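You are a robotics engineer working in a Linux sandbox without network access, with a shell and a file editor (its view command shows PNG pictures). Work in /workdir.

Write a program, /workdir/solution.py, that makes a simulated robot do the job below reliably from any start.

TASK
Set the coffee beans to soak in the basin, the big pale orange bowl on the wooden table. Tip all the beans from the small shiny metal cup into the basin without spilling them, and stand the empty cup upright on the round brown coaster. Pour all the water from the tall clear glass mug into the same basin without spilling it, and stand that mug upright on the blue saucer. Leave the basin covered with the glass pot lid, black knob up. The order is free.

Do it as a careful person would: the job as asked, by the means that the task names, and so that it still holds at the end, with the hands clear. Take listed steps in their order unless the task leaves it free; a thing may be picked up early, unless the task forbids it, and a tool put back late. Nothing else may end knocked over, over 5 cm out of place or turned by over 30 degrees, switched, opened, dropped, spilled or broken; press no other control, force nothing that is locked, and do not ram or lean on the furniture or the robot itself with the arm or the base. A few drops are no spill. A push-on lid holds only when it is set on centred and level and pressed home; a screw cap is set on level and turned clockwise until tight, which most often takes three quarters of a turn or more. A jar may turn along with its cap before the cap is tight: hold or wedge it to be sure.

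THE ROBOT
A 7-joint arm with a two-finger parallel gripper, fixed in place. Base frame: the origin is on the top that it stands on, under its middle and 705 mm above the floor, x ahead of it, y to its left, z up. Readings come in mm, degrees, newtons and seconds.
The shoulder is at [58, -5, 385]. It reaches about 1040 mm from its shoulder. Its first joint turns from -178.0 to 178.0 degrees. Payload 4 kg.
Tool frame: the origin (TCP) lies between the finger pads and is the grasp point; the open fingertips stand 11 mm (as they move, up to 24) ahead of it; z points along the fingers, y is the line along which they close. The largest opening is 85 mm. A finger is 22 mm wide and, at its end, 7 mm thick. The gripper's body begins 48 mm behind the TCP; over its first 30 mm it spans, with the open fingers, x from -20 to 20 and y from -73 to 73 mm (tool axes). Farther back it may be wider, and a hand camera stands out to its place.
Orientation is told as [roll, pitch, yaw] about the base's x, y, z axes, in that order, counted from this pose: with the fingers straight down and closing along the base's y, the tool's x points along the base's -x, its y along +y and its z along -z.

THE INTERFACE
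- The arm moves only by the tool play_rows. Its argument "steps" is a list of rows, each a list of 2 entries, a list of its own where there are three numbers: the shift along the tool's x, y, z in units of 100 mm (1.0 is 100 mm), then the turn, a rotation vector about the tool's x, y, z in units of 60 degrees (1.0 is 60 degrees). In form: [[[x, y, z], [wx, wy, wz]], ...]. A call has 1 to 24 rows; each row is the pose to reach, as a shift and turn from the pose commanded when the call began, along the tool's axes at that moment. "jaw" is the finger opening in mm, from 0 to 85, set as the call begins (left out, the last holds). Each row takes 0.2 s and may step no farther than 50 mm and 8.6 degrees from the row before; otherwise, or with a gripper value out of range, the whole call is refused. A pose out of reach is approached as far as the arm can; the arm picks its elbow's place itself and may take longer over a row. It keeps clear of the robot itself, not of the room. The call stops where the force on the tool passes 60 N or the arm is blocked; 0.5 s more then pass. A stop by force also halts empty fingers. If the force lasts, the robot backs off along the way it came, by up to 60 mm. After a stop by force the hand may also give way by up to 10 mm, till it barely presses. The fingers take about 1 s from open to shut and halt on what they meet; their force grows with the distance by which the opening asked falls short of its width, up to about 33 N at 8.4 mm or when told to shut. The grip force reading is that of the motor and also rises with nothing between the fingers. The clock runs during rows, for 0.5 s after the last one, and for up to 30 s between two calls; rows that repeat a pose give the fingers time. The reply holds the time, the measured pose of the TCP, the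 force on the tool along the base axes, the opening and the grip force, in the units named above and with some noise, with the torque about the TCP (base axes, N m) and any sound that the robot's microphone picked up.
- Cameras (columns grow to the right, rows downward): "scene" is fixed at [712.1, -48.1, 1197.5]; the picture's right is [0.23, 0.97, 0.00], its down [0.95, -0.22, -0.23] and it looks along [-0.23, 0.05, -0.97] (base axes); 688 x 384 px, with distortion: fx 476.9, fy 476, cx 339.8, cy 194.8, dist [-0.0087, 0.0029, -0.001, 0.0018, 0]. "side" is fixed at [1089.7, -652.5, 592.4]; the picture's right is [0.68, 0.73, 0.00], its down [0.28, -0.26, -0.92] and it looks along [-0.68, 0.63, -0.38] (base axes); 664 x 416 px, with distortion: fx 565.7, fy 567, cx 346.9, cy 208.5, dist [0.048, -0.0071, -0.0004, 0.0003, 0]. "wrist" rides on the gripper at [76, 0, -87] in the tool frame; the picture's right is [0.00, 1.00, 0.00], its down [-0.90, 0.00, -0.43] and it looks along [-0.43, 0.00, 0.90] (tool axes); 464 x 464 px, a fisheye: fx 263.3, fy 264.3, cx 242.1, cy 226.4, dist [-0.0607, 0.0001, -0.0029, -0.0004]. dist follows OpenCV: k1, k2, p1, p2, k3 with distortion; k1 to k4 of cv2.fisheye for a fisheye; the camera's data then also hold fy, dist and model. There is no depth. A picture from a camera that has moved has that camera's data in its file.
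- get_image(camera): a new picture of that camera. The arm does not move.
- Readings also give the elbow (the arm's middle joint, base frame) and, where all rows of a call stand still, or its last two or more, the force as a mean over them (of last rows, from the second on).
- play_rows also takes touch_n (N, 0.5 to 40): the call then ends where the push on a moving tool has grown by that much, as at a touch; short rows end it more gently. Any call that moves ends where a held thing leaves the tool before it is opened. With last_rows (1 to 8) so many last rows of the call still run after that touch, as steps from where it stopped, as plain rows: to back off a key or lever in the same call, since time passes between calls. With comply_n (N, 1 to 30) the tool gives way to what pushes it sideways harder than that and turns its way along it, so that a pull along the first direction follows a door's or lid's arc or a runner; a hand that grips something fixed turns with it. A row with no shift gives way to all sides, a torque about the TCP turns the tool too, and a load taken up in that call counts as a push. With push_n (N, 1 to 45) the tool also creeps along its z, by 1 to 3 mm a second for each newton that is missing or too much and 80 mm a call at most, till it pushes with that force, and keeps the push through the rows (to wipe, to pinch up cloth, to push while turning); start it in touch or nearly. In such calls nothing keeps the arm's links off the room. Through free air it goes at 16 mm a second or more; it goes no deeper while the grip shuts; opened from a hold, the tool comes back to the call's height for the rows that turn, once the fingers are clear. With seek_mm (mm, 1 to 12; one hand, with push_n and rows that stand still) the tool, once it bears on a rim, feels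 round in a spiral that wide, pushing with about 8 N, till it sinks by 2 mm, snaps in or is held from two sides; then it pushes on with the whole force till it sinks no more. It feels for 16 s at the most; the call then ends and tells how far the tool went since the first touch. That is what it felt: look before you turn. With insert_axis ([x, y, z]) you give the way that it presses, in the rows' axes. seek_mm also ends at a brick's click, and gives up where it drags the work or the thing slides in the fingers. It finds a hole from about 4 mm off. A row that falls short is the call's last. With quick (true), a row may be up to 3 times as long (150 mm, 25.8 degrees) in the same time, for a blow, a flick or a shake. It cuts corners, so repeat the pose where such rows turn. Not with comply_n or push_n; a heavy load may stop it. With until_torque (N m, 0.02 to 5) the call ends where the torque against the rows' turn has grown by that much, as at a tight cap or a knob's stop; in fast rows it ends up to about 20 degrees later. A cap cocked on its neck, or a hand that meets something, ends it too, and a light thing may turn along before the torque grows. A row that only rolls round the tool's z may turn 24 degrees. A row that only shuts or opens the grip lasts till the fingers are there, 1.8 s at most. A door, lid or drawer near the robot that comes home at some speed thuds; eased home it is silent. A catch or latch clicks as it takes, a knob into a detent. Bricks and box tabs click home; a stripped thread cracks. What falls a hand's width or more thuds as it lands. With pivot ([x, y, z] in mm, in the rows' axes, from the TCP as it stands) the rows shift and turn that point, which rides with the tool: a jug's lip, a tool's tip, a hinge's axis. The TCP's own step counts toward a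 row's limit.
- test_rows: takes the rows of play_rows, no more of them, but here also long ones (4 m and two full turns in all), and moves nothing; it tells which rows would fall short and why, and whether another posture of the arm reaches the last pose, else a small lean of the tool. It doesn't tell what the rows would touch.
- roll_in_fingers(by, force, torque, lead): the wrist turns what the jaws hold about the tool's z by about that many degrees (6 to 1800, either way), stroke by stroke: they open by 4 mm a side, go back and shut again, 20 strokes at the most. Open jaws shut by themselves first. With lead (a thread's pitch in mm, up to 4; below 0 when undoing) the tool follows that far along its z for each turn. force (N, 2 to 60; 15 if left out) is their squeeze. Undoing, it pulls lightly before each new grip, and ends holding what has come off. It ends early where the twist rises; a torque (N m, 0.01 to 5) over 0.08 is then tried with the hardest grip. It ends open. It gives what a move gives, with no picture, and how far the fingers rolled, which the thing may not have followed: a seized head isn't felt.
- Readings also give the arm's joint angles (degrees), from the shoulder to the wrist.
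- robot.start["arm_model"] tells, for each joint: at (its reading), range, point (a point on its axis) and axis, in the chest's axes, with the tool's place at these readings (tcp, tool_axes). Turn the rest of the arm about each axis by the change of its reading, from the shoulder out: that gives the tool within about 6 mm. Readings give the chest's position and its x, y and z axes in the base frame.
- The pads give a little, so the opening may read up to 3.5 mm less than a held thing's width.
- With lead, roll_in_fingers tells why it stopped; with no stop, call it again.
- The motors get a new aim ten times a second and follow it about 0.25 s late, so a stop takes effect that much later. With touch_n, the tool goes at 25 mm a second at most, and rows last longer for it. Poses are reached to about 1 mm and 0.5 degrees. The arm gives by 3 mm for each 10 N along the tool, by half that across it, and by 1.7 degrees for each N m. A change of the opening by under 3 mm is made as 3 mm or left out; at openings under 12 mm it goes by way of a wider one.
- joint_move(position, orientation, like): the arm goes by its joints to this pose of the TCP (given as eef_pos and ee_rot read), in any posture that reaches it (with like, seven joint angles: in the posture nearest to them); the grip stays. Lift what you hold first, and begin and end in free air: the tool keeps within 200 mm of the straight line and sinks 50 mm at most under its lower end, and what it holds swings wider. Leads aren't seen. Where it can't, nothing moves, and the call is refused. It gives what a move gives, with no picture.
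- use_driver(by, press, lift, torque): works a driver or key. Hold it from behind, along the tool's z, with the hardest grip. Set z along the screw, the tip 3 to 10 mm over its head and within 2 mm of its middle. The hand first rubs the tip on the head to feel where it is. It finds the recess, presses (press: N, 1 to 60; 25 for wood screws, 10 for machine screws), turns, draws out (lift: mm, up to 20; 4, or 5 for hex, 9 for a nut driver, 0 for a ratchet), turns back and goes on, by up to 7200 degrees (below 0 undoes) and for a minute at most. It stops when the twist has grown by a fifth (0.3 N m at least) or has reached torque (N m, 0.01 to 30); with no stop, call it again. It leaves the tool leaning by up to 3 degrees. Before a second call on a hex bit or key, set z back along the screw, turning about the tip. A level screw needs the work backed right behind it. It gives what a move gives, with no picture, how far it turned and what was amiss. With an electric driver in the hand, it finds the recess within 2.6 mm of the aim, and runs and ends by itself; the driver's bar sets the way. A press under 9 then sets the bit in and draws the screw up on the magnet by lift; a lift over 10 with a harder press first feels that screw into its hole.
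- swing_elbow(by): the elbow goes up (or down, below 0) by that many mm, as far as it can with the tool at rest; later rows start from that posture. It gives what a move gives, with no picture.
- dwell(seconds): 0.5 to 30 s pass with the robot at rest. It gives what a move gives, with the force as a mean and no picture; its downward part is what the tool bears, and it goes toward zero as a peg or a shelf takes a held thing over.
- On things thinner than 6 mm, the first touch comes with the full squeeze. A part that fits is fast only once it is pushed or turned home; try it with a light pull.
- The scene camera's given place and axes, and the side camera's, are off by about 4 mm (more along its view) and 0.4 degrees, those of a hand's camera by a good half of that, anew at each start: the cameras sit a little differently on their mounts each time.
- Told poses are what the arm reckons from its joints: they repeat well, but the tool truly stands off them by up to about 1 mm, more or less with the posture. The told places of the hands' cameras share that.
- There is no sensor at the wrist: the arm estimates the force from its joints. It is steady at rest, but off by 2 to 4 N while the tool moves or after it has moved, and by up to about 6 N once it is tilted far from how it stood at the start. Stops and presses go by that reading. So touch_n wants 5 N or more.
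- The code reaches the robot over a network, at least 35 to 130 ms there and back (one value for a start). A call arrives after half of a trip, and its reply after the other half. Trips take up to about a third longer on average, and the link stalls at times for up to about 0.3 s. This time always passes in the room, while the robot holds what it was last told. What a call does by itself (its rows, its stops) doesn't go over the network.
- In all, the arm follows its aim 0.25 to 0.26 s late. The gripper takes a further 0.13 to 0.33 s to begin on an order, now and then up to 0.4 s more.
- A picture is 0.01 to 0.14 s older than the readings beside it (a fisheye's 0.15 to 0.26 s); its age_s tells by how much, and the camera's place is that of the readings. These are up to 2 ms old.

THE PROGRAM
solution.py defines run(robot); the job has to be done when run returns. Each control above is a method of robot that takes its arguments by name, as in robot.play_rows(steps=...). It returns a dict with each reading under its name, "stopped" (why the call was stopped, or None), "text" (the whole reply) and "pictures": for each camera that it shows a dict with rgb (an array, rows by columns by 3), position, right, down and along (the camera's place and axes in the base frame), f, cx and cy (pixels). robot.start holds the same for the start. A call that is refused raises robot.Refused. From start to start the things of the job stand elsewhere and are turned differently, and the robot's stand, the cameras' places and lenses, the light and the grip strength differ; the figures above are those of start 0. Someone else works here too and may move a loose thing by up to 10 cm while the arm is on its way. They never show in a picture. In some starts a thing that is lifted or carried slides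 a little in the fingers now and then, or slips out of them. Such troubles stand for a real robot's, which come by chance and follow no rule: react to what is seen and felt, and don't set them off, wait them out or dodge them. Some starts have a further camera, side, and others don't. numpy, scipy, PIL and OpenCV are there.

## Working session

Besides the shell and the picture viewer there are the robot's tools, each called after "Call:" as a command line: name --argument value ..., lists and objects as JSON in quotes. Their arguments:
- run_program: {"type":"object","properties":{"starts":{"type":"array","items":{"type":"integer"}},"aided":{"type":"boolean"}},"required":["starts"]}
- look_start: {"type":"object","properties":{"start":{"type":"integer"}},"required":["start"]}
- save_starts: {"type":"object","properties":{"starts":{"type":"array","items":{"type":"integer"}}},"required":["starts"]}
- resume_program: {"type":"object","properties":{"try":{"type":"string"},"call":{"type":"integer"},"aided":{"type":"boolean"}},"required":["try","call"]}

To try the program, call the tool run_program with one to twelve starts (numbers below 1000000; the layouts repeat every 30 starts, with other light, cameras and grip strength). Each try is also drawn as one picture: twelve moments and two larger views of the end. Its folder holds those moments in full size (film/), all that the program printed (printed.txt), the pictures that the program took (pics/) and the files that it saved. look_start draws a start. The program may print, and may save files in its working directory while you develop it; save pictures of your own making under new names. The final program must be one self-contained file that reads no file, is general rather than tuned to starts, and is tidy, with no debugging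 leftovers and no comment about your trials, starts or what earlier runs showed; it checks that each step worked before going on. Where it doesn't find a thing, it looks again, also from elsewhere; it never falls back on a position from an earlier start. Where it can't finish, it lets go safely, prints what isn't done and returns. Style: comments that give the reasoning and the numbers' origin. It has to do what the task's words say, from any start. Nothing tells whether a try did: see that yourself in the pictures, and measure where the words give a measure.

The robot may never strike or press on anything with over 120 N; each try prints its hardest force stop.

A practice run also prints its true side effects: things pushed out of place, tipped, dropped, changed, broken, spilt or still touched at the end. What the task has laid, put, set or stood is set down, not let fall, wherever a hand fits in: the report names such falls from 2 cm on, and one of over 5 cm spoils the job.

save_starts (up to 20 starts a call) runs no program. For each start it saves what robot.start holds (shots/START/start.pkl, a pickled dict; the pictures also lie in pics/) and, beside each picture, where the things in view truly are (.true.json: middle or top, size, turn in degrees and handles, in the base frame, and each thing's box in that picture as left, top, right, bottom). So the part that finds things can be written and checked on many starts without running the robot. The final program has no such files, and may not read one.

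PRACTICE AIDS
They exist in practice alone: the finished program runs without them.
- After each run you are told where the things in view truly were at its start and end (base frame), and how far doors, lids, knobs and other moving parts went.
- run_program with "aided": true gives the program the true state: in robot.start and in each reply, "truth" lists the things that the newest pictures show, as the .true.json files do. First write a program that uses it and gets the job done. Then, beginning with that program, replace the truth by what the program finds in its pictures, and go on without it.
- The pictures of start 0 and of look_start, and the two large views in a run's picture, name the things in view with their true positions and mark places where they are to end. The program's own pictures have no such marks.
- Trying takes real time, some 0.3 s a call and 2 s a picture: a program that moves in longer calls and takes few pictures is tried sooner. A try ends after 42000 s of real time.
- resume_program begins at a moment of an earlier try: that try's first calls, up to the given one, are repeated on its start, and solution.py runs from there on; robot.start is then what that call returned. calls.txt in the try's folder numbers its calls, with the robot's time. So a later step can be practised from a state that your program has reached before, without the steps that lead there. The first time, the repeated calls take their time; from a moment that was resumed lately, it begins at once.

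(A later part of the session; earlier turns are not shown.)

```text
truly, at the end (base frame, mm): cup of coffee beans middle [251.0, 384.0, 41.0], turned 179.0 degrees; popcorn bowl middle [631.0, 3.0, 43.0], turned 47.0 degrees; cork coaster middle [252.0, 387.0, 3.0], turned -60.0 degrees; glass mug middle [534.0, -465.0, 80.0], turned -138.0 degrees; saucer middle [547.0, -462.0, 8.0], turned 40.0 degrees; glass pot lid middle [631.0, 3.0, 114.0], turned -60.0 degrees
truly, parts that move: coffee mill drawer slides from 0 (shut) to 75 (open) mm: 0 at the start, 0 to 0 on the way, 0 at the end
RASP [(1.8, 'mug', 18, 76, -60.0, -75), (1.8, 'mug', 18, 76, -50.0, -85)]
    [89] 223.2 joint <genexpr> [ 545.8 -439.6  220. ] F[-2.  -1.4 -1.2] gap 85.2 0.2  
  search mug locate grasp score 0.91 off [-0.3 -1.3] err [ 0.2 -0.6]
Setback: the mug stands well after all.
    [91] 224.8 play_ rise [ 545.7 -439.7  259.5] F[-1.5 -1.6 -1.3] gap 85.2 0.0  
  GRASP [(0.6, 'lid', 65, 57, None, 120), (0.6, 'lid', 65, 57, None, 120)]
    [94] 230.1 joint travel [ 622.4 -425.2  551.9] F[-2.2 -2.2 -2.1] gap 85.2 0.0  
    [95] 233.7 joint travel [ 621.6 -194.3  662.6] F[-2.  -1.6 -0.6] gap 85.2 0.1  
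    [96] 237.3 joint travel [ 636.7 -110.8  360.2] F[-0.6  1.9  1.1] gap 85.2 0.0  
    [97] 240.9 joint travel [ 376.3 -188.7  125.1] F[0.3 1.4 1.1] gap 85.2 0.0  
  search lid locate grasp score 0.91 off [1.6 0.8] err [-1.9 -2.1]
    [99] 242.4 play_ grasp [ 370.5 -173.3  133.6] F[-0.4  1.9  0.7] gap 85.2 0.1  
  search lid check_still_there grasp score 0.91 off [-0.2 -0.6] err [-1.6 -1.5]
    [101] 246.9 play_ grasp [ 353.  -142.    57.2] F[ 0.1  1.7 -0.2] gap 85.2 0.1  
    [102] 250.0 play_ grasp [ 353.4 -142.    57.3] F[-0.5  1.4  0.4] gap 41.7 23.8  
  shifts [-2.2 -0.6  1.1] [10.6 -9.6  0. ]
    [103] 251.8 play_ pick_up [ 352.7 -141.4   87.1] F[-0.4  0.8 -4. ] gap 41.7 24.0 rel [  0.6   0.4 -29.1] tilt 1 / 0  
    [106] 255.8 play_ carry_over [630.4   4.6 177.2] F[-0.7  1.5 -3.9] gap 41.7 23.9 rel [  0.4   0.2 -29.2] tilt 1 / 0  
  search basin locate confirm score 0.72 off [-1.8 -2.8] err [-2.2 -2.1]
    [108] 257.3 play_ come_down [629.3   1.9 173. ] F[-1.3  1.7 -3.5] gap 41.7 23.3 rel [  0.1   0.2 -29. ] tilt 1 / 0  
    [110] 261.4 play_ touch_down [630.    2.4 143.7] F[-0.8  0.4 -0.9] gap 41.7 23.5 rel [  0.8   0.  -29.7] tilt 0 / 1 stopped in row 17: the force on the tool changed by as much as was asked; the commanded po 
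    [111] 264.1 play_ let_go [629.5   2.3 143.8] F[0.1 0.8 0.4] gap 85.2 0.1  
    [112] 266.5 play_ put_on_target [639.9 -32.3 220.9] F[1.3 1.7 0.5] gap 85.2 0.0  
    [113] 267.7 play_ put_on_target [642.3 -47.7 210.8] F[0.  1.6 0.2] gap 85.2 0.1  
  search lid locate put_on_target score 0.95 off [ 0.1 -1.9] err [-1.4 -2.1]
    [115] 270.8 joint <genexpr> [ 501.7 -480.4  319.1] F[-0.9  0.4  0.9] gap 85.2 0.0  
  search mug locate inspect score 0.81 off [ 0.6 -1.7] err [-0.6 -2.9]
  handle -140.0 expected -135.0 err -2
  search basin notice_moves views score 0.70 off [-10.4 -25.3] err [-11.9 -25.4]
END sim 270.8 calls 117 real 3368 cpu 31

start 58: the program ran to its end; ended at 259 s after 112 calls; force stops 0; side effects: none; picture: runs/013_start58/film.png
truly, at the start (base frame, mm): cup of coffee beans middle [317.0, 9.0, 35.0], turned -119.0 degrees; popcorn bowl middle [470.0, -466.0, 43.0], turned 96.0 degrees; cork coaster middle [399.0, -141.0, 3.0], turned 45.0 degrees; glass mug middle [508.0, -659.0, 75.0], turned 119.0 degrees; saucer middle [245.0, -669.0, 8.0], turned 13.0 degrees; glass pot lid middle [150.0, -350.0, 28.0], turned -90.0 degrees
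truly, at the end (base frame, mm): cup of coffee beans middle [398.0, -142.0, 41.0], turned -161.0 degrees; popcorn bowl middle [470.0, -466.0, 43.0], turned 96.0 degrees; cork coaster middle [399.0, -141.0, 3.0], turned 45.0 degrees; glass mug middle [263.0, -678.0, 80.0], turned -25.0 degrees; saucer middle [245.0, -669.0, 8.0], turned 12.0 degrees; glass pot lid middle [470.0, -466.0, 114.0], turned -105.0 degrees
truly, parts that move: coffee mill drawer slides from 0 (shut) to 75 (open) mm: 0 at the start, 0 to 0 on the way, 0 at the end
.7  1.4 -2.1] gap 76.8 27.6 rel [ 11.6  13.3 -16.3] tilt 1 / 0 stopped in row 16: the force on the tool changed by as much as was asked; the commanded po 
    [85] 218.6 play_ let_go [ 246.1 -669.1   96.8] F[-6.6  2.4  0.6] gap 85.2 0.1  
    [86] 220.7 play_ put_on_target [ 226.4 -590.1  123.1] F[-4.5  3.1 -0.6] gap 85.2 0.0  
  search saucer locate put_on_target score 0.88 off [ 0.4 -1.9] err [ 1.1 -2.3]
    [88] 223.4 play_ put_on_target [ 242.1 -657.6  219.3] F[-3.7  0.5 -0.8] gap 85.2 0.0  
  search mug locate put_on_target score 0.88 off [-3.3  4.1] err [-2.8  4.5]
  GRASP [(0.7, 'lid', 65, 57, None, 60), (0.7, 'lid', 65, 57, None, 60)]
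    [91] 227.3 joint <genexpr> [ 272.2 -621.8  438.2] F[-3.7  2.3 -1.1] gap 85.2 0.0  
    [92] 230.2 joint <genexpr> [ 125.1 -392.4  125.1] F[-0.5  1.4 -0.6] gap 85.2 0.1  
  search lid locate grasp score 0.93 off [-1.6 -3.4] err [-0.4 -0.3]
    [94] 231.5 play_ grasp [ 132.6 -381.3  134.6] F[-0.3  2.1  1.1] gap 85.2 0.0  
  search lid check_still_there grasp score 0.93 off [0.  0.3] err [0.3 0. ]
    [96] 235.8 play_ grasp [ 150.3 -349.2   55.7] F[-2.1  0.9  0.7] gap 85.2 0.0  
    [97] 238.8 play_ grasp [ 150.1 -350.2   56.4] F[-2.5  0.6  0.3] gap 41.6 28.7  
  shifts [-4.9 -0.   4.1] [1.3 6.1 0. ]
    [98] 240.5 play_ pick_up [ 150.1 -350.    86.7] F[-0.1 -0.3 -4.6] gap 41.6 28.6 rel [ -0.1   0.  -28.7] tilt 0 / 0  
    [101] 244.4 play_ carry_over [ 469.7 -466.8  177.8] F[-0.3  0.4 -2.8] gap 41.6 29.0 rel [  0.2  -0.4 -28.8] tilt 0 / 0  
  search basin locate confirm score 0.76 off [ 0.3 -0.1] err [-0.4 -0.8]
    [103] 245.7 play_ come_down [ 470.4 -466.2  172.8] F[ 0.   0.  -2.8] gap 41.6 28.3 rel [ -0.2   0.5 -28.8] tilt 0 / 0  
    [105] 249.8 play_ touch_down [ 470.6 -466.1  142.4] F[-1.1  2.1 -1.9] gap 41.6 28.5 rel [ -0.4   0.5 -28.4] tilt 0 / 0 stopped in row 17: the force on the tool changed by as much as was asked; the commanded po 
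    [106] 252.6 play_ let_go [ 469.9 -466.4  142.6] F[-0.7  2.6  0.3] gap 85.2 0.1  
    [107] 254.8 play_ put_on_target [ 445.4 -491.5  219.9] F[-0.9  1.1  0.5] gap 85.2 0.0  
    [108] 256.1 play_ put_on_target [ 433.  -503.1  209.8] F[-1.   1.6  0.4] gap 85.2 0.0  
  search lid locate put_on_target score 0.93 off [-0.2 -1. ] err [ 0.3 -1. ]
    [110] 258.7 joint <genexpr> [ 194.5 -670.5  318.9] F[-2.4  1.6 -0.8] gap 85.2 0.2  
  search mug locate inspect score 0.78 off [-0.4 -5.9] err [ 1.1 -6.1]
  handle -24.0 expected -25.0 err 1
END sim 258.7 calls 112 real 1344 cpu 28

start 62: the program ran to its end; ended at 225 s after 99 calls; force stops 0; side effects: none; picture: runs/013_start62/film.png
truly, at the start (base frame, mm): cup of coffee beans middle [305.0, 431.0, 35.0], turned -24.0 degrees; popcorn bowl middle [371.0, 251.0, 43.0], turned 38.0 degrees; cork coaster middle [29.0, 344.0, 3.0], turned -101.0 degrees; glass mug middle [542.0, 78.0, 75.0], turned 70.0 degrees; saucer middle [687.0, -129.0, 8.0], turned -6.0 degrees; glass pot lid middle [260.0, -230.0, 28.0], turned -98.0 degrees
truly, at the end (base frame, mm): cup of coffee beans middle [30.0, 343.0, 41.0], turned -24.0 degrees; popcorn bowl middle [371.0, 251.0, 43.0], turned 38.0 degrees; cork coaster middle [29.0, 344.0, 3.0], turned -101.0 degrees; glass mug middle [701.0, -117.0, 80.0], turned 42.0 degrees; saucer middle [687.0, -129.0, 8.0], turned -6.0 degrees; glass pot lid middle [371.0, 252.0, 114.0], turned -98.0 degrees
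truly, parts that move: coffee mill drawer slides from 0 (shut) to 75 (open) mm: 0 at the start, 0 to 0 on the way, 0 at the end
y_ touch_down [ 686.5 -129.6   81.3] F[-1.3 -0.1 -2. ] gap 78.0 38.6 rel [18.8  3.7 -1.3] tilt 0 / 0 stopped in row 17: the force on the tool changed by as much as was asked; the commanded po 
    [72] 176.2 play_ let_go [ 685.6 -129.3   81.3] F[-1.1  0.5  0.4] gap 85.2 0.0  
    [73] 178.4 play_ put_on_target [ 616.1 -170.3  107.8] F[-0.4  1.   0.5] gap 85.2 0.1  
  search saucer locate put_on_target score 0.91 off [-0.   1.8] err [-1.8  1.8]
    [75] 181.1 play_ put_on_target [ 675.6 -135.4  219.6] F[-2.5 -0.8  0.8] gap 85.2 0.0  
  search mug locate put_on_target score 0.90 off [-3.6 -3.2] err [-4.9 -2.2]
  GRASP [(1.1, 'lid', 65, 57, None, 135), (1.1, 'lid', 65, 57, None, 150)]
    [78] 188.5 joint <genexpr> [ 465.  -320.   364.2] F[-1.2 -0.9  1. ] gap 85.2 0.0  
    [79] 194.4 joint <genexpr> [ 298.7 -272.   124.8] F[ 1.1 -0.6  0.1] gap 85.2 0.1  
  search lid locate grasp score 0.91 off [-1.   2.9] err [ 1.1 -2.1]
    [81] 195.8 play_ grasp [ 286.  -256.7  134.4] F[0.1 0.3 0.7] gap 85.2 0.0  
  search lid check_still_there grasp score 0.90 off [-0.4 -0.7] err [ 0.7 -2. ]
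    [83] 200.1 play_ grasp [ 261.6 -231.8   56.7] F[1.  0.5 1.6] gap 85.2 0.0  
    [84] 203.1 play_ grasp [ 261.3 -231.6   56.7] F[1.4 0.2 1.4] gap 41.5 38.6  
  shifts [-0.   0.5 -1.6] [ 18.4 -11.    0. ]
    [85] 204.9 play_ pick_up [ 261.5 -230.9   87.6] F[-0.2  0.5 -3. ] gap 41.5 38.9 rel [  2.4  -0.3 -28.6] tilt 0 / 0  
    [88] 209.8 play_ carry_over [370.4 250.9 176.3] F[ 1.2  0.3 -2.5] gap 41.5 38.8 rel [  2.5  -0.5 -28.3] tilt 0 / 0  
  search basin locate confirm score 0.75 off [ 2.5 -1.1] err [ 1.6 -1.8]
    [90] 211.2 play_ come_down [371.3 250.3 172.4] F[ 0.8  0.7 -2.8] gap 41.5 38.7 rel [  2.1  -0.3 -28.4] tilt 0 / 0  
    [92] 215.2 play_ touch_down [372.3 250.6 142.7] F[ 1.1  0.4 -1.7] gap 41.5 38.8 rel [  1.9  -0.  -28.7] tilt 0 / 0 stopped in row 17: the force on the tool changed by as much as was asked; the commanded po 
    [93] 218.0 play_ let_go [371.6 250.3 142.5] F[0.9 0.8 1.2] gap 84.8 0.1  
    [94] 220.2 play_ put_on_target [397.1 224.2 220. ] F[0.9 1.5 1.2] gap 84.8 0.1  
    [95] 221.3 play_ put_on_target [408.5 213.9 209.7] F[0.7 2.1 1.6] gap 84.8 0.2  
  search lid locate put_on_target score 0.91 off [ 0.6 -1. ] err [ 1.1 -2.5]
    [97] 224.4 joint <genexpr> [ 658.2 -175.3  319. ] F[ 0.6  1.1 -0.6] gap 84.8 0.1  
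  search mug locate inspect score 0.81 off [5.4 1.3] err [2.7 1.7]
  handle 44.0 expected 40.0 err 2
END sim 224.4 calls 99 real 2967 cpu 34

start 64: the program ran to its end; ended at 337 s after 165 calls; force stops 0; side effects: none; picture: runs/013_start64/film.png
truly, at the start (base frame, mm): cup of coffee beans middle [269.0, 522.0, 35.0], turned -172.0 degrees; popcorn bowl middle [446.0, 376.0, 43.0], turned -176.0 degrees; cork coaster middle [187.0, 770.0, 3.0], turned -174.0 degrees; glass mug middle [424.0, -79.0, 75.0], turned 25.0 degrees; saucer middle [454.0, 125.0, 8.0], turned -40.0 degrees; glass pot lid middle [150.0, 350.0, 28.0], turned -90.0 degrees
truly, at the end (base frame, mm): cup of coffee beans middle [184.0, 775.0, 41.0], turned -59.0 degrees; popcorn bowl middle [446.0, 376.0, 43.0], turned -176.0 degrees; cork coaster middle [187.0, 770.0, 3.0], turned -174.0 degrees; glass mug middle [464.0, 140.0, 80.0], turned 39.0 degrees; saucer middle [454.0, 125.0, 8.0], turned -40.0 degrees; glass pot lid middle [449.0, 374.0, 114.0], turned -89.0 degrees
truly, parts that move: coffee mill drawer slides from 0 (shut) to 75 (open) mm: 0 at the start, 0 to 0 on the way, 0 at the end; coffee mill crank turns from 0 (shut) to 360 (open) degrees: 0 at the start, 0 to 0 on the way, 0 at the end
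up [151.3 354.8  87.5] F[ 0.1 -0.8 -3.1] gap 41.8 27.6 rel [  4.1  -0.4 -28.5] tilt 0 / 0  
    [135] 291.9 play_ carry_over [442.8 376.6 178.1] F[ 0.  1. -3.] gap 41.8 27.8 rel [  4.2  -0.  -29.1] tilt 0 / 0  
  search basin locate confirm score 0.68 off [0.4 2.3] err [-2.3  3.1]
    [137] 293.3 play_ come_down [445.9 377.7 173.5] F[ 1.   0.3 -2.8] gap 41.8 27.3 rel [  3.5   0.5 -28.5] tilt 0 / 0  
    [139] 297.4 play_ touch_down [446.3 377.8 142.8] F[-0.3  1.3  0.6] gap 41.8 28.2 rel [  4.1  -0.5 -28.8] tilt 0 / 0 stopped in row 17: the force on the tool changed by as much as was asked; the commanded po 
    [140] 300.2 play_ let_go [446.7 377.7 142.9] F[1.4 0.7 2.7] gap 85.3 0.1  
    [141] 302.5 play_ put_on_target [428.5 409.2 220.4] F[ 0.6  1.6 -1.1] gap 85.3 0.1  
    [142] 303.9 play_ put_on_target [420.7 422.4 209.9] F[0.5 0.9 0.8] gap 85.3 0.1  
  search lid locate put_on_target score 0.91 off [ 0.4 -0.7] err [-2.5  3.3]
    [144] 306.5 joint <genexpr> [449.7 178.8 319.2] F[1.6 0.9 0.1] gap 85.3 0.0  
  search mug locate inspect score 0.74 off [-5.1  5.4] err [-4.4  4.7]
  handle 40.0 expected 40.0 err 1
  GRASP [(4.1, 'mug', 18, 92, -50.0, 90), (4.1, 'mug', 18, 92, -40.0, 80)]
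    [148] 312.1 joint joint_leg [728.8  32.  479.4] F[ 1.7 -0.9  2.4] gap 85.3 0.1  
    [149] 316.3 joint joint_leg [788.7 134.  627.2] F[ 3.7 -2.3  2.9] gap 85.3 0.0  
    [150] 320.4 joint joint_leg [676.7 254.5 471.4] F[ 3.8 -2.4  5.1] gap 85.3 0.1  
    [151] 324.4 joint joint_leg [450.6 119.5 220. ] F[ 1.6 -0.4 -0.5] gap 85.3 0.1  
  search mug locate grasp score 0.90 off [-2.3 -8.1] err [-0.3 -4.4]
Setback: the mug stands well after all.
    [153] 326.0 play_ rise [450.5 119.1 259.8] F[ 0.5 -2.5 -1.1] gap 85.3 0.0  
    [155] 328.6 joint <genexpr> [449.3  73.3 319.4] F[1.  0.5 0.8] gap 85.3 0.2  
  search mug locate inspect score 0.85 off [-5.2  3.6] err [-4.6  1.6]
  handle 38.0 expected 40.0 err -1
  GRASP [(4.1, 'mug', 18, 92, -50.0, 88), (4.2, 'mug', 18, 92, -40.0, 78)]
    [159] 332.6 joint <genexpr> [447.2 118.  219.6] F[0.3 0.7 1.2] gap 85.3 0.1  
  search mug locate grasp score 0.90 off [ 0.4 -6.3] err [-0.8 -4.3]
Setback: the mug stands well after all.
    [161] 334.2 play_ rise [447.2 117.1 260.6] F[0.9 0.2 0.2] gap 85.3 0.1  
    [163] 336.8 joint <genexpr> [449.7  73.4 319.3] F[ 1.5 -1.2 -0.9] gap 85.3 0.1  
  search mug locate inspect score 0.85 off [-4.4  3.8] err [-3.9  1.9]
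  handle 38.0 expected 38.0 err -1
END sim 336.8 calls 165 real 4621 cpu 42

start 56: the program ran to its end; ended at 173 s after 96 calls; force stops 0; side effects: glass mug tipped; spilled 191 ml or g; glass mug was dropped, not set down; something was spilt; picture: runs/013_start56/film.png
truly, at the start (base frame, mm): cup of coffee beans middle [692.0, 163.0, 35.0], turned -73.0 degrees; popcorn bowl middle [518.0, -135.0, 43.0], turned 79.0 degrees; cork coaster middle [488.0, 202.0, 3.0], turned 79.0 degrees; glass mug middle [230.0, -472.0, 75.0], turned -54.0 degrees; saucer middle [102.0, -239.0, 8.0], turned 155.0 degrees; glass pot lid middle [283.0, 71.0, 28.0], turned -135.0 degrees
truly, at the end (base frame, mm): cup of coffee beans middle [486.0, 203.0, 41.0], turned -33.0 degrees; popcorn bowl middle [518.0, -135.0, 43.0], turned 79.0 degrees; cork coaster middle [488.0, 202.0, 3.0], turned 79.0 degrees; glass mug middle [660.0, -1133.0, -675.0], turned 11.0 degrees; saucer middle [102.0, -239.0, 8.0], turned 155.0 degrees; glass pot lid middle [283.0, 71.0, 28.0], turned -135.0 degrees; coffee dripper middle [686.0, 696.0, 159.0], turned -55.0 degrees; coffee carafe middle [688.0, 693.0, 58.0], turned -55.0 degrees; coffee pad middle [725.0, 583.0, 18.0], turned 135.0 degrees; coffee mill crank middle [917.0, 620.0, 198.0], turned to 0.0 degrees (shut 0.0, open 360.0); coffee pad middle [725.0, 583.0, 6.0], turned 135.0 degrees; coffee mill middle [870.0, 573.0, 83.0], turned 45.0 degrees; coffee mill drawer middle [885.0, 557.0, 32.0], slid to 0.0 (shut 0.0, open 75.0); kitchen scale middle [841.0, 856.0, 9.0], turned 45.0 degrees
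truly, parts that move: coffee mill drawer slides from 0 (shut) to 75 (open) mm: 0 at the start, 0 to 0 on the way, 0 at the end; coffee mill crank turns from 0 (shut) to 360 (open) degrees: 0 at the start, 0 to 0 on the way, 0 at the end
616.2 -869.7] tilt 89 / 0  
    [60] 143.7 play_ recover [ 286.5 -424.2  196.8] F[-1.6 -1.5  2.1] gap 85.1 0.2  
    [61] 145.9 play_ recover [ 311.9 -362.4  218.8] F[-1.4 -0.2  4.7] gap 85.1 0.2  
    [62] 147.3 play_ rise [ 311.6 -362.6  260.1] F[-2.3 -0.5  1. ] gap 85.1 0.1  
    [64] 149.8 joint <genexpr> [ 335.4 -386.6  447. ] F[-1.9  0.6  2. ] gap 85.1 0.1  
    [65] 151.8 joint <genexpr> [ 331.8 -398.3  318.7] F[-2.3 -0.5  0.9] gap 85.1 0.2  
  search mug locate inspect score 0.33 off [ 89.7 -25.1] err [-264.7  687.4]
    [67] 153.3 play_ rise [ 331.7 -398.5  340.2] F[-2.   0.5 -2.1] gap 85.1 0.0  
    [68] 156.8 play_ views [532.6 -88.3 340.2] F[0.2 1.4 0.1] gap 85.1 0.1  
  search mug seek_missing survey score 0.44 off [585.5 671.7] err [   4.6 1808.4]
    [70] 161.4 joint travel [707.8 248.3 299.6] F[-2.1  0.8 -0.8] gap 85.1 0.0  
    [71] 164.4 joint travel [634.5 665.5 314.4] F[-2.5 -0.7 -1.6] gap 85.1 0.1  
  search mug locate inspect score 0.71 off [45.6 44. ] err [  50.2 1852.4]
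    [73] 165.8 joint <genexpr> [612.6 670.6 315.3] F[-1.6  1.  -1.5] gap 85.1 0.0  
  search mug locate inspect score 0.66 off [-4.3  3.6] err [  47.6 1857.1]
  handle -64.0 expected -56.0 err -75
  GRASP []
Setback: there is no way to grasp.
  GRASP []
Setback: there is no way to grasp.
  GRASP []
Setback: there is no way to grasp.
  GRASP []
Setback: there is no way to grasp.
  GRASP []
Setback: there is no way to grasp.
  search mug locate inspect score 0.65 off [-2.1 -1.8] err [  46.7 1852.8]
  handle -62.0 expected -64.0 err -73
  GRASP []
Setback: there is no way to grasp.
  GRASP []
Setback: there is no way to grasp.
  GRASP []
Setback: there is no way to grasp.
  GRASP []
Setback: there is no way to grasp.
  GRASP []
Setback: there is no way to grasp.
  GRASP []
Setback: there is no way to grasp.
  search mug locate inspect score 0.67 off [-1.8 -3.3] err [  47.7 1850.7]
  handle -70.0 expected -62.0 err -81
  GRASP []
Setback: there is no way to grasp.
  GRASP []
Setback: there is no way to grasp.
  GRASP []
Setback: there is no way to grasp.
  GRASP []
Setback: there is no way to grasp.
  GRASP []
Setback: there is no way to grasp.
  GRASP []
Setback: there is no way to grasp.
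  search mug locate inspect score 0.67 off [-3.6 -0.5] err [  46.5 1853.2]
  handle -78.0 expected -70.0 err -89
Not done: the mug has not been emptied into the basin.
Not done: the mug is not on the saucer.
Not done: the lid is not on the basin.
END sim 165.8 calls 96 real 651 cpu 28

start 57: the program ran to its end; ended at 236 s after 102 calls; force stops 0; side effects: none; picture: runs/013_start57/film.png
truly, at the start (base frame, mm): cup of coffee beans middle [400.0, 206.0, 35.0], turned 23.0 degrees; popcorn bowl middle [474.0, -210.0, 43.0], turned -77.0 degrees; cork coaster middle [228.0, 81.0, 3.0], turned 55.0 degrees; glass mug middle [530.0, -503.0, 75.0], turned -82.0 degrees; saucer middle [317.0, -586.0, 8.0], turned -139.0 degrees; glass pot lid middle [27.0, -309.0, 28.0], turned 92.0 degrees
truly, at the end (base frame, mm): cup of coffee beans middle [230.0, 82.0, 41.0], turned 114.0 degrees; popcorn bowl middle [474.0, -210.0, 43.0], turned -77.0 degrees; cork coaster middle [228.0, 81.0, 3.0], turned 55.0 degrees; glass mug middle [317.0, -603.0, 80.0], turned -91.0 degrees; saucer middle [317.0, -586.0, 8.0], turned -139.0 degrees; glass pot lid middle [473.0, -209.0, 114.0], turned 92.0 degrees
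truly, parts that move: coffee mill drawer slides from 0 (shut) to 75 (open) mm: 0 at the start, 0 to 0 on the way, 0 at the end
gap 85.2 0.1  
    [74] 184.8 play_ put_on_target [ 359.9 -511.4  124.6] F[-1.3  1.8  3.3] gap 85.2 0.0  
  search saucer locate put_on_target score 0.88 off [-1.9  0.5] err [-2.1  2.1]
    [76] 187.4 play_ put_on_target [ 322.3 -573.8  220.2] F[-1.4  1.   2.3] gap 85.2 0.2  
  search mug locate put_on_target score 0.92 off [-0.8  4.8] err [-1.4  3.9]
  search cup notice_moves views score 0.63 off [-23.5 -46.5] err [-25.  -46.2]
  GRASP [(1.0, 'lid', 65, 57, None, 90), (1.0, 'lid', 65, 57, None, 90)]
    [79] 192.6 joint travel [ 258.1 -709.7  652.3] F[ 0.8 -1.2  2.6] gap 85.2 0.0  
    [80] 196.8 joint travel [ 289.  -577.   918.6] F[ 1.  -1.7  1.2] gap 85.2 0.0  
    [81] 201.0 joint travel [ 357.4 -610.3  429.5] F[ 1.3 -0.2  2.5] gap 85.2 0.1  
    [82] 205.1 joint travel [  28.2 -357.6  124.6] F[0.7 1.6 0.6] gap 85.2 0.1  
  search lid locate grasp score 0.92 off [-2.2 -3. ] err [-0.7  0.3]
    [84] 206.5 play_ grasp [  26.9 -344.5  134.4] F[-0.3  0.8  1.3] gap 85.2 0.1  
  search lid check_still_there grasp score 0.90 off [-0.4  0.2] err [-0.7  0.7]
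    [86] 210.9 play_ grasp [  26.9 -308.5   57.2] F[0.4 2.1 2.5] gap 85.2 0.1  
    [87] 213.9 play_ grasp [  27.  -308.6   57.2] F[0.1 2.3 2.4] gap 41.5 20.7  
  shifts [-1.5  1.1  2.8] [ 4.4 16.9  0. ]
    [88] 215.7 play_ pick_up [  26.1 -308.4   86.9] F[ 1.   0.8 -2.4] gap 41.5 20.4 rel [ -0.7   0.1 -28.9] tilt 0 / 0  
    [91] 220.5 play_ carry_over [ 473.8 -207.9  177.6] F[-0.3  0.6 -2.1] gap 41.5 20.7 rel [ -0.1  -0.2 -29.6] tilt 0 / 0  
  search basin locate confirm score 0.69 off [-1.4 -0.3] err [-2.1  1.1]
    [93] 221.9 play_ come_down [ 473.  -208.6  173.3] F[ 0.4  0.4 -1.4] gap 41.5 20.5 rel [ -0.4  -0.  -29.3] tilt 0 / 0  
    [95] 225.8 play_ touch_down [ 473.4 -208.7  143.4] F[-0.5  2.8 -2.5] gap 41.5 20.8 rel [ -0.3   0.4 -29.4] tilt 0 / 0 stopped in row 16: the force on the tool changed by as much as was asked; the commanded po 
    [96] 228.6 play_ let_go [ 473.2 -209.   143.1] F[-0.8  2.4 -0.4] gap 84.8 0.0  
    [97] 230.8 play_ put_on_target [ 473.  -245.1  220.9] F[0.1 0.9 0.6] gap 84.8 0.1  
    [98] 232.0 play_ put_on_target [ 473.  -260.8  210.5] F[1.3 0.6 1. ] gap 84.8 0.0  
  search lid locate put_on_target score 0.90 off [-0.9 -0.1] err [-0.7  0.5]
    [100] 235.7 joint <genexpr> [ 263.5 -581.9  318.8] F[1.  0.2 0.7] gap 84.8 0.1  
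  search mug locate inspect score 0.78 off [-0.5 -4.5] err [-2.1 -2.5]
  handle -90.0 expected -90.0 err 1
END sim 235.7 calls 102 real 1166 cpu 29

start 40: the program ran to its end; ended at 248 s after 107 calls; force stops 0; side effects: none; picture: runs/013_start40/film.png
truly, at the start (base frame, mm): cup of coffee beans middle [445.0, 185.0, 35.0], turned 89.0 degrees; popcorn bowl middle [591.0, 62.0, 43.0], turned 39.0 degrees; cork coaster middle [187.0, 219.0, 3.0], turned 60.0 degrees; glass mug middle [818.0, -99.0, 75.0], turned -71.0 degrees; saucer middle [520.0, -297.0, 8.0], turned -180.0 degrees; glass pot lid middle [354.0, -141.0, 28.0], turned -45.0 degrees
truly, at the end (base frame, mm): cup of coffee beans middle [186.0, 218.0, 41.0], turned -16.0 degrees; popcorn bowl middle [591.0, 62.0, 43.0], turned 39.0 degrees; cork coaster middle [187.0, 219.0, 3.0], turned 60.0 degrees; glass mug middle [521.0, -318.0, 80.0], turned -91.0 degrees; saucer middle [520.0, -297.0, 8.0], turned -180.0 degrees; glass pot lid middle [589.0, 62.0, 114.0], turned -45.0 degrees
truly, parts that move: coffee mill drawer slides from 0 (shut) to 75 (open) mm: 0 at the start, 0 to 0 on the way, 0 at the end
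0.5 -285.3  220.3] F[ 2.6 -2.2  0.7] gap 85.2 0.1  
  search mug locate put_on_target score 0.89 off [-1.5  1.9] err [-1.7  4.1]
  search cup notice_moves views score 0.83 off [-34.   31.3] err [ 1.8 -5.6]
  GRASP [(0.5, 'lid', 65, 57, None, 120), (0.5, 'lid', 65, 57, None, 120)]
    [81] 199.2 joint travel [ 614.4 -403.2  596.9] F[ 1.2 -2.2 -1.3] gap 85.2 0.1  
    [82] 203.4 joint travel [ 599.7 -276.7  887.1] F[ 0.  -2.  -1.6] gap 85.2 0.1  
    [83] 207.5 joint travel [ 721.  -158.5  461.9] F[ 1.6 -3.2 -2.4] gap 85.2 0.0  
    [84] 211.6 joint travel [ 379.  -189.8  124.9] F[1.6 1.2 0.4] gap 85.2 0.2  
  search lid locate grasp score 0.89 off [-0.6  2.5] err [-1.8 -0.9]
    [86] 213.0 play_ grasp [ 369.8 -172.7  134.8] F[ 1.2  0.6 -0.8] gap 85.2 0.0  
  search lid check_still_there grasp score 0.90 off [-0.5  0.2] err [-2.3 -0.2]
    [88] 217.5 play_ grasp [ 352.7 -140.8   56.3] F[0.7 0.5 0. ] gap 85.2 0.1  
    [89] 220.6 play_ grasp [ 352.5 -140.8   56.7] F[0.8 0.8 0.3] gap 41.6 39.1  
  shifts [-1.9 -2.   0.5] [3.9 8.3 0. ]
    [90] 222.4 play_ pick_up [ 351.6 -141.2   86.5] F[ 1.   0.4 -4.2] gap 41.6 38.5 rel [ -0.9  -0.  -28.5] tilt 0 / 0  
    [93] 226.7 play_ carry_over [589.2  60.  228.6] F[ 1.8  0.4 -3.5] gap 41.6 39.7 rel [ -0.8   0.8 -28.6] tilt 0 / 0  
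  search basin locate confirm score 0.82 off [-1.1  1. ] err [-2.3 -0.5]
    [95] 228.5 play_ come_down [588.8  63.7 173.1] F[ 1.2 -0.7 -3.3] gap 41.6 39.2 rel [ -0.8   0.3 -29.1] tilt 0 / 0  
    [97] 232.7 play_ touch_down [588.5  62.8 142.7] F[ 0.8  0.1 -2.4] gap 41.6 39.4 rel [ -1.   -0.  -28.7] tilt 0 / 0 stopped in row 17: the force on the tool changed by as much as was asked; the commanded po 
    [98] 235.5 play_ let_go [588.7  63.  142.9] F[ 0.7  0.5 -0.1] gap 85.2 0.0  
    [99] 237.7 play_ put_on_target [607.   31.8 219.8] F[ 1.1 -0.3 -0.6] gap 85.2 0.0  
    [100] 238.9 play_ put_on_target [614.   17.7 210.3] F[ 1.9  1.  -0.5] gap 85.2 0.0  
  search lid locate put_on_target score 0.93 off [-1.7 -1.6] err [-2.  -0.4]
    [102] 241.4 joint <genexpr> [ 476.1 -374.8  336.3] F[ 1.5  0.  -0.4] gap 85.2 0.0  
  search mug locate inspect score 0.81 off [-3.2  0.4] err [-4.3  0.5]
  handle -94.0 expected -90.0 err -3
    [105] 244.8 joint travel [479.8 -19.5 327.2] F[ 1.   0.4 -0.5] gap 85.2 0.1  
    [106] 247.6 joint travel [233.  186.8 318.7] F[ 1.8 -0.1  0.2] gap 85.2 0.0  
  search cup locate inspect score 0.89 off [-2.6  5. ] err [-0.8 -0.6]
END sim 247.6 calls 107 real 3364 cpu 34

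start 50: the program ran to its end; ended at 233 s after 100 calls; force stops 0; side effects: none; picture: runs/013_start50/film.png
truly, at the start (base frame, mm): cup of coffee beans middle [428.0, -61.0, 35.0], turned -68.0 degrees; popcorn bowl middle [466.0, -336.0, 43.0], turned 13.0 degrees; cork coaster middle [304.0, -6.0, 3.0], turned 29.0 degrees; glass mug middle [305.0, -546.0, 75.0], turned 53.0 degrees; saucer middle [100.0, -548.0, 8.0], turned -9.0 degrees; glass pot lid middle [150.0, -300.0, 28.0], turned -90.0 degrees
truly, at the end (base frame, mm): cup of coffee beans middle [304.0, -7.0, 41.0], turned -8.0 degrees; popcorn bowl middle [466.0, -336.0, 43.0], turned 13.0 degrees; cork coaster middle [304.0, -6.0, 3.0], turned 29.0 degrees; glass mug middle [96.0, -568.0, 80.0], turned -98.0 degrees; saucer middle [100.0, -548.0, 8.0], turned -9.0 degrees; glass pot lid middle [466.0, -336.0, 114.0], turned -90.0 degrees
commanded po 
    [71] 182.0 play_ let_go [  99.3 -548.9   80.9] F[5.8 0.9 0.9] gap 85.2 0.0  
    [72] 184.2 play_ put_on_target [ 170.2 -508.6  107.1] F[ 5.2 -1.7 -1.4] gap 85.2 0.1  
  search saucer locate put_on_target score 0.91 off [-0.9  0.3] err [-1.1 -0.8]
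    [74] 186.8 play_ put_on_target [ 109.8 -542.9  219.9] F[3.3 1.1 0.7] gap 85.2 0.1  
  search mug locate put_on_target score 0.91 off [2.1 0.8] err [3.1 0.4]
  GRASP [(0.6, 'lid', 65, 57, None, 75), (0.6, 'lid', 65, 57, None, 75)]
    [77] 192.0 joint travel [ 116.3 -665.9  548.6] F[ 3.8  3.9 -0.4] gap 85.2 0.0  
    [78] 195.9 joint travel [ 267.7 -549.5  695.2] F[5.3 2.6 0. ] gap 85.2 0.0  
    [79] 200.0 joint travel [ 387.3 -504.5  379.3] F[ 1.2  3.8 -0.4] gap 85.2 0.0  
    [80] 203.9 joint travel [ 134.3 -348.3  125. ] F[ 2.2  0.  -0.9] gap 85.2 0.0  
  search lid locate grasp score 0.91 off [ 1.8 -1.4] err [-0.4  1. ]
    [82] 205.3 play_ grasp [ 140.6 -333.5  133.9] F[2.6 0.5 1.7] gap 85.2 0.1  
  search lid check_still_there grasp score 0.92 off [-0.3  0. ] err [-0.2  1.3]
    [84] 209.6 play_ grasp [ 150.  -298.    56.9] F[ 3.3 -1.2  1.9] gap 85.2 0.2  
    [85] 212.4 play_ grasp [ 150.2 -298.3   56.9] F[ 3.   1.4 -0.6] gap 41.6 23.4  
  shifts [-2.6  1.1  2.4] [-0.1  2.5  0. ]
    [86] 214.2 play_ pick_up [ 150.3 -298.3   86.5] F[ 2.  -1.4 -2.9] gap 41.6 22.9 rel [ -1.6  -0.1 -28.5] tilt 0 / 0  
    [89] 218.2 play_ carry_over [ 465.8 -336.4  177.4] F[ 2.  -1.6 -3.9] gap 41.6 22.8 rel [ -1.8   0.2 -29.4] tilt 0 / 0  
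  search basin locate confirm score 0.71 off [-0.3  0.8] err [-0.6  0.7]
    [91] 219.7 play_ come_down [ 466.6 -334.4  172.9] F[ 3.4  1.1 -3.9] gap 41.6 22.9 rel [ -1.8   0.3 -28.9] tilt 0 / 0  
    [93] 223.7 play_ touch_down [ 466.  -334.1  143. ] F[ 3.6 -0.3 -2.6] gap 41.6 22.2 rel [ -1.9  -0.4 -29. ] tilt 0 / 0 stopped in row 17: the force on the tool changed by as much as was asked; the commanded po 
    [94] 226.5 play_ let_go [ 465.2 -334.7  143.1] F[4.  2.3 1.3] gap 85.2 0.1  
    [95] 228.7 play_ put_on_target [ 457.  -369.   220.6] F[ 1.1 -0.6  1.3] gap 85.2 0.2  
    [96] 229.9 play_ put_on_target [ 451.4 -385.3  210. ] F[2.5 0.9 1.3] gap 85.2 0.2  
  search lid locate put_on_target score 0.93 off [-0.5 -1.5] err [-0.4  0.3]
    [98] 232.5 joint <genexpr> [  10.1 -548.2  336.8] F[ 2.2 -0.9  1.5] gap 85.2 0.0  
  search mug locate inspect score 0.82 off [-3.7  1.2] err [-3.4  1.6]
  handle -96.0 expected -100.0 err 2
END sim 232.5 calls 100 real 3196 cpu 29

start 59: the program ran to its end; ended at 243 s after 99 calls; force stops 0; side effects: none; picture: runs/013_start59/film.png
truly, at the start (base frame, mm): cup of coffee beans middle [502.0, 181.0, 35.0], turned -115.0 degrees; popcorn bowl middle [663.0, 14.0, 43.0], turned 40.0 degrees; cork coaster middle [172.0, 278.0, 3.0], turned -100.0 degrees; glass mug middle [917.0, -253.0, 75.0], turned -39.0 degrees; saucer middle [506.0, -143.0, 8.0], turned -178.0 degrees; glass pot lid middle [322.0, 58.0, 28.0], turned 65.0 degrees
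truly, at the end (base frame, mm): cup of coffee beans middle [173.0, 279.0, 41.0], turned -177.0 degrees; popcorn bowl middle [663.0, 14.0, 43.0], turned 40.0 degrees; cork coaster middle [172.0, 278.0, 3.0], turned -100.0 degrees; glass mug middle [518.0, -131.0, 80.0], turned 46.0 degrees; saucer middle [506.0, -143.0, 8.0], turned -178.0 degrees; glass pot lid middle [663.0, 12.0, 114.0], turned 110.0 degrees
truly, parts that move: coffee mill drawer slides from 0 (shut) to 75 (open) mm: 0 at the start, 0 to 0 on the way, 0 at the end; coffee mill crank turns from 0 (shut) to 360 (open) degrees: 0 at the start, 0 to 0 on the way, 0 at the end
5.9 -142.9   96. ] F[ 2.6  0.3 -1.6] gap 85.1 0.2  
    [72] 191.0 play_ put_on_target [ 449.  -200.2  122.8] F[ 3.7  0.1 -0.6] gap 85.1 0.1  
  search saucer locate put_on_target score 0.89 off [2.4 1.2] err [2.5 1.6]
    [74] 194.4 play_ put_on_target [ 497.4 -150.9  217.3] F[ 2.6  1.5 -1.3] gap 85.1 0.0  
  search mug locate put_on_target score 0.93 off [-5.  -3.5] err [-3.3 -1.2]
  GRASP [(0.7, 'lid', 65, 57, None, -135), (0.8, 'lid', 65, 57, None, -135)]
    [77] 203.1 joint <genexpr> [ 731.4 -105.   656.3] F[ 2.4 -0.8 -1.9] gap 85.1 0.0  
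    [78] 208.0 joint travel [ 682.2 -106.8  336.7] F[ 0.9 -0.3 -2.1] gap 85.1 0.1  
    [79] 212.1 joint travel [359.7  90.1 125.1] F[ 0.6  0.2 -2.3] gap 85.1 0.1  
  search lid locate grasp score 0.92 off [-0.9  1.6] err [ 0.3 -3.1]
    [81] 213.6 play_ grasp [348.1  80.6 134.6] F[ 1.2 -0.3 -1.3] gap 85.1 0.0  
  search lid check_still_there grasp score 0.92 off [-0.5 -0.4] err [-0.3 -3.1]
    [83] 218.1 play_ grasp [321.9  55.   56.9] F[ 0.1 -0.2  0.2] gap 85.1 0.0  
    [84] 221.1 play_ grasp [322.   55.1  56.9] F[0.6 0.2 1.6] gap 41.6 28.4  
  shifts [-0.4 -1.4  0.9] [ 6.4 -4.8  0. ]
solution.py:1564: RuntimeWarning: invalid value encountered in arccos
  x=f" rel {rel} tilt {t['tilt']} / {np.degrees(np.arccos(A[2,2])):.0f}"
    [85] 222.9 play_ pick_up [322.   55.4  87.1] F[ 0.1  0.2 -4.6] gap 41.6 28.2 rel [ -2.5   0.3 -29.1] tilt 0 / nan  
    [88] 227.6 play_ carry_over [663.3  16.1 226.5] F[ 0.3  0.6 -4.2] gap 41.6 28.4 rel [ -2.8  -0.3 -28.5] tilt 0 / 0  
  search basin locate confirm score 0.54 off [-0.4 -2.5] err [-0.1  1.7]
    [90] 229.5 play_ come_down [662.2   9.9 172.5] F[ 0.7  0.3 -4.1] gap 41.6 29.1 rel [ -2.1  -0.2 -28.5] tilt 0 / nan  
    [92] 233.7 play_ touch_down [662.6   9.9 143.1] F[ 0.  -0.5 -3.7] gap 41.6 28.3 rel [ -2.1   0.3 -29.1] tilt 0 / 0 stopped in row 17: the force on the tool changed by as much as was asked; the commanded po 
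    [93] 236.6 play_ let_go [662.2  10.2 143.3] F[ 0.8  0.3 -2.1] gap 85.1 0.0  
    [94] 238.8 play_ put_on_target [662.4  46.2 220. ] F[-0.2 -1.  -1.6] gap 85.1 0.0  
    [95] 240.0 play_ put_on_target [661.4  62.3 210.8] F[ 0.5 -1.5 -1.4] gap 85.1 0.0  
  search lid locate put_on_target score 0.78 off [-0.3 -1.5] err [-0.9 -3.6]
    [97] 243.0 joint <genexpr> [531.6 -98.8 318.7] F[ 1.1 -0.9 -1.3] gap 85.1 0.1  
  search mug locate inspect score 0.83 off [-3.7 -2.9] err [-3.4 -2.5]
  handle 44.0 expected 45.0 err -2
END sim 243.0 calls 99 real 2071 cpu 29
```

```bash
cd /workdir && cut -c1-260 runs/013_start56/printed.txt | sed -n '1,200p' | awk '/GRASP.*mug/{f=1} f' | head -40; sed -n '50,64p' runs/013_start56/calls.txt | cut -c1-300
```

```text
  GRASP [(6.9, 'mug', 18, 76, 60.0, -116), (7.2, 'mug', 18, 92, 60.0, -116)]
    [48] 119.9 joint <genexpr> [ 654.4 -164.9  556.6] F[-1.8  2.   0.3] gap 85.1 0.0  
    [49] 123.5 joint <genexpr> [ 222.  -447.8  214.5] F[ 0.7 -1.2  2. ] gap 85.1 0.1  
  search mug locate grasp score 0.88 off [3.3 1.4] err [ 2. -1.]
  handle -56.0 expected -56.0 err -2
    [51] 126.0 play_ grasp [ 256.3 -384.4  102. ] F[-0.4 -1.7  1.6] gap 85.1 0.1  
  search mug check_still_there grasp score 0.75 off [-5.4 -9.2] err [-3.8 -9.6]
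    [53] 130.5 play_ grasp [ 220.7 -456.7   76.3] F[-1.9  0.2  2.1] gap 85.1 0.0  
    [54] 133.1 play_ grasp [ 220.3 -456.    75.9] F[-4.7  1.5  2.5] gap 77.9 30.9  
  shifts [-2.2  2.9  2. ] [8.3 7.2 0. ]
    [55] 134.9 play_ pick_up [ 221.  -457.1  106.5] F[-1.9  0.2 -4.9] gap 77.9 31.1 rel [10.  15.9 -0.5] tilt 0 / 0  
  fit [1.5 0.5 0.9 2.3] dip 18 height 76 ahead 0
    [58] 138.4 play_ pour [ 286.6 -424.3  196.8] F[-1.4 -1.1  1.1] gap 41.2 0.6 rel [  73.4  144.2 -430.5] tilt 129 / 0 stopped in row 6: the held thing left the tool; the commanded pose is now the measured one 
Setback: a move fell short (stopped in row 6: the held thing left the tool; the commanded pose is now the measured one).
    [59] 140.4 play_ recover [ 286.5 -424.2  196.9] F[-1.5 -1.5  2. ] gap 0.0 25.4 rel [ 515.8  616.2 -869.7] tilt 89 / 0  
    [60] 143.7 play_ recover [ 286.5 -424.2  196.8] F[-1.6 -1.5  2.1] gap 85.1 0.2  
    [61] 145.9 play_ recover [ 311.9 -362.4  218.8] F[-1.4 -0.2  4.7] gap 85.1 0.2  
    [62] 147.3 play_ rise [ 311.6 -362.6  260.1] F[-2.3 -0.5  1. ] gap 85.1 0.1  
    [64] 149.8 joint <genexpr> [ 335.4 -386.6  447. ] F[-1.9  0.6  2. ] gap 85.1 0.1  
    [65] 151.8 joint <genexpr> [ 331.8 -398.3  318.7] F[-2.3 -0.5  0.9] gap 85.1 0.2  
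  search mug locate inspect score 0.33 off [ 89.7 -25.1] err [-264.7  687.4]
    [67] 153.3 play_ rise [ 331.7 -398.5  340.2] F[-2.   0.5 -2.1] gap 85.1 0.0  
    [68] 156.8 play_ views [532.6 -88.3 340.2] F[0.2 1.4 0.1] gap 85.1 0.1  
  search mug seek_missing survey score 0.44 off [585.5 671.7] err [   4.6 1808.4]
    [70] 161.4 joint travel [707.8 248.3 299.6] F[-2.1  0.8 -0.8] gap 85.1 0.0  
    [71] 164.4 joint travel [634.5 665.5 314.4] F[-2.5 -0.7 -1.6] gap 85.1 0.1  
  search mug locate inspect score 0.71 off [45.6 44. ] err [  50.2 1852.4]
    [73] 165.8 joint <genexpr> [612.6 670.6 315.3] F[-1.6  1.  -1.5] gap 85.1 0.0  
  search mug locate inspect score 0.66 off [-4.3  3.6] err [  47.6 1857.1]
  handle -64.0 expected -56.0 err -75
  GRASP []
Setback: there is no way to grasp.
  GRASP []
Setback: there is no way to grasp.
  GRASP []
Setback: there is no way to grasp.
  GRASP []
Setback: there is no way to grasp.
  GRASP []
Setback: there is no way to grasp.
50 123.7 s get_image
51 126.0 s play_rows
52 126.2 s get_image
53 130.5 s play_rows
54 133.1 s play_rows
55 134.9 s play_rows
56 135.1 s get_image
57 136.4 s test_rows
58 138.4 s play_rows
59 140.4 s play_rows
60 143.7 s play_rows
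61 145.9 s play_rows
62 147.3 s play_rows
63 147.4 s get_image
64 149.8 s joint_move
```

```bash
cd /workdir && for s in 45 61 7 35 58 62 64 57 40 50 59; do echo "== $s"; grep -E 'Setback|TRUTH|Not done' runs/013_start$s/printed.txt | cut -c1-170; done
```

```text
== 45
== 61
Setback: the mug has been moved.
Setback: the mug is not yet empty.
== 7
    [13] TRUTH cup moved during play_rows [367.0, 84.0, 35.0] -> [364.0, 83.0, 35.0] yaw -140.0 -139.0 tilt 0
    [38] TRUTH cup moved during play_rows [328.0, -99.0, 42.0] -> [328.0, -99.0, 41.0] yaw -175.0 -178.0 tilt 0
    [61] TRUTH mug moved during play_rows [401.0, -734.0, 75.0] -> [404.0, -732.0, 75.0] yaw 18.0 19.0 tilt 0
    [85] TRUTH mug moved during play_rows [206.0, -664.0, 82.0] -> [207.0, -667.0, 80.0] yaw -8.0 -9.0 tilt 0
Setback: a move fell short (stopped in row 5: the held thing left the tool; the commanded pose is now the measured one).
== 35
    [83] TRUTH mug moved during play_rows [533.0, -470.0, 81.0] -> [534.0, -465.0, 80.0] yaw -138.0 -138.0 tilt 0
Setback: the mug stands off the middle of the saucer.
Setback: the mug stands well after all.
== 58
== 62
== 64
Setback: the mug has slid in the fingers.
Setback: a move fell short (stopped in row 4: the held thing left the tool; the commanded pose is now the measured one).
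Setback: the mug stands well after all.
Setback: the mug stands well after all.
== 57
    [50] TRUTH mug moved during play_rows [530.0, -503.0, 75.0] -> [527.0, -504.0, 76.0] yaw -82.0 -84.0 tilt 1
== 40
== 50
== 59
```

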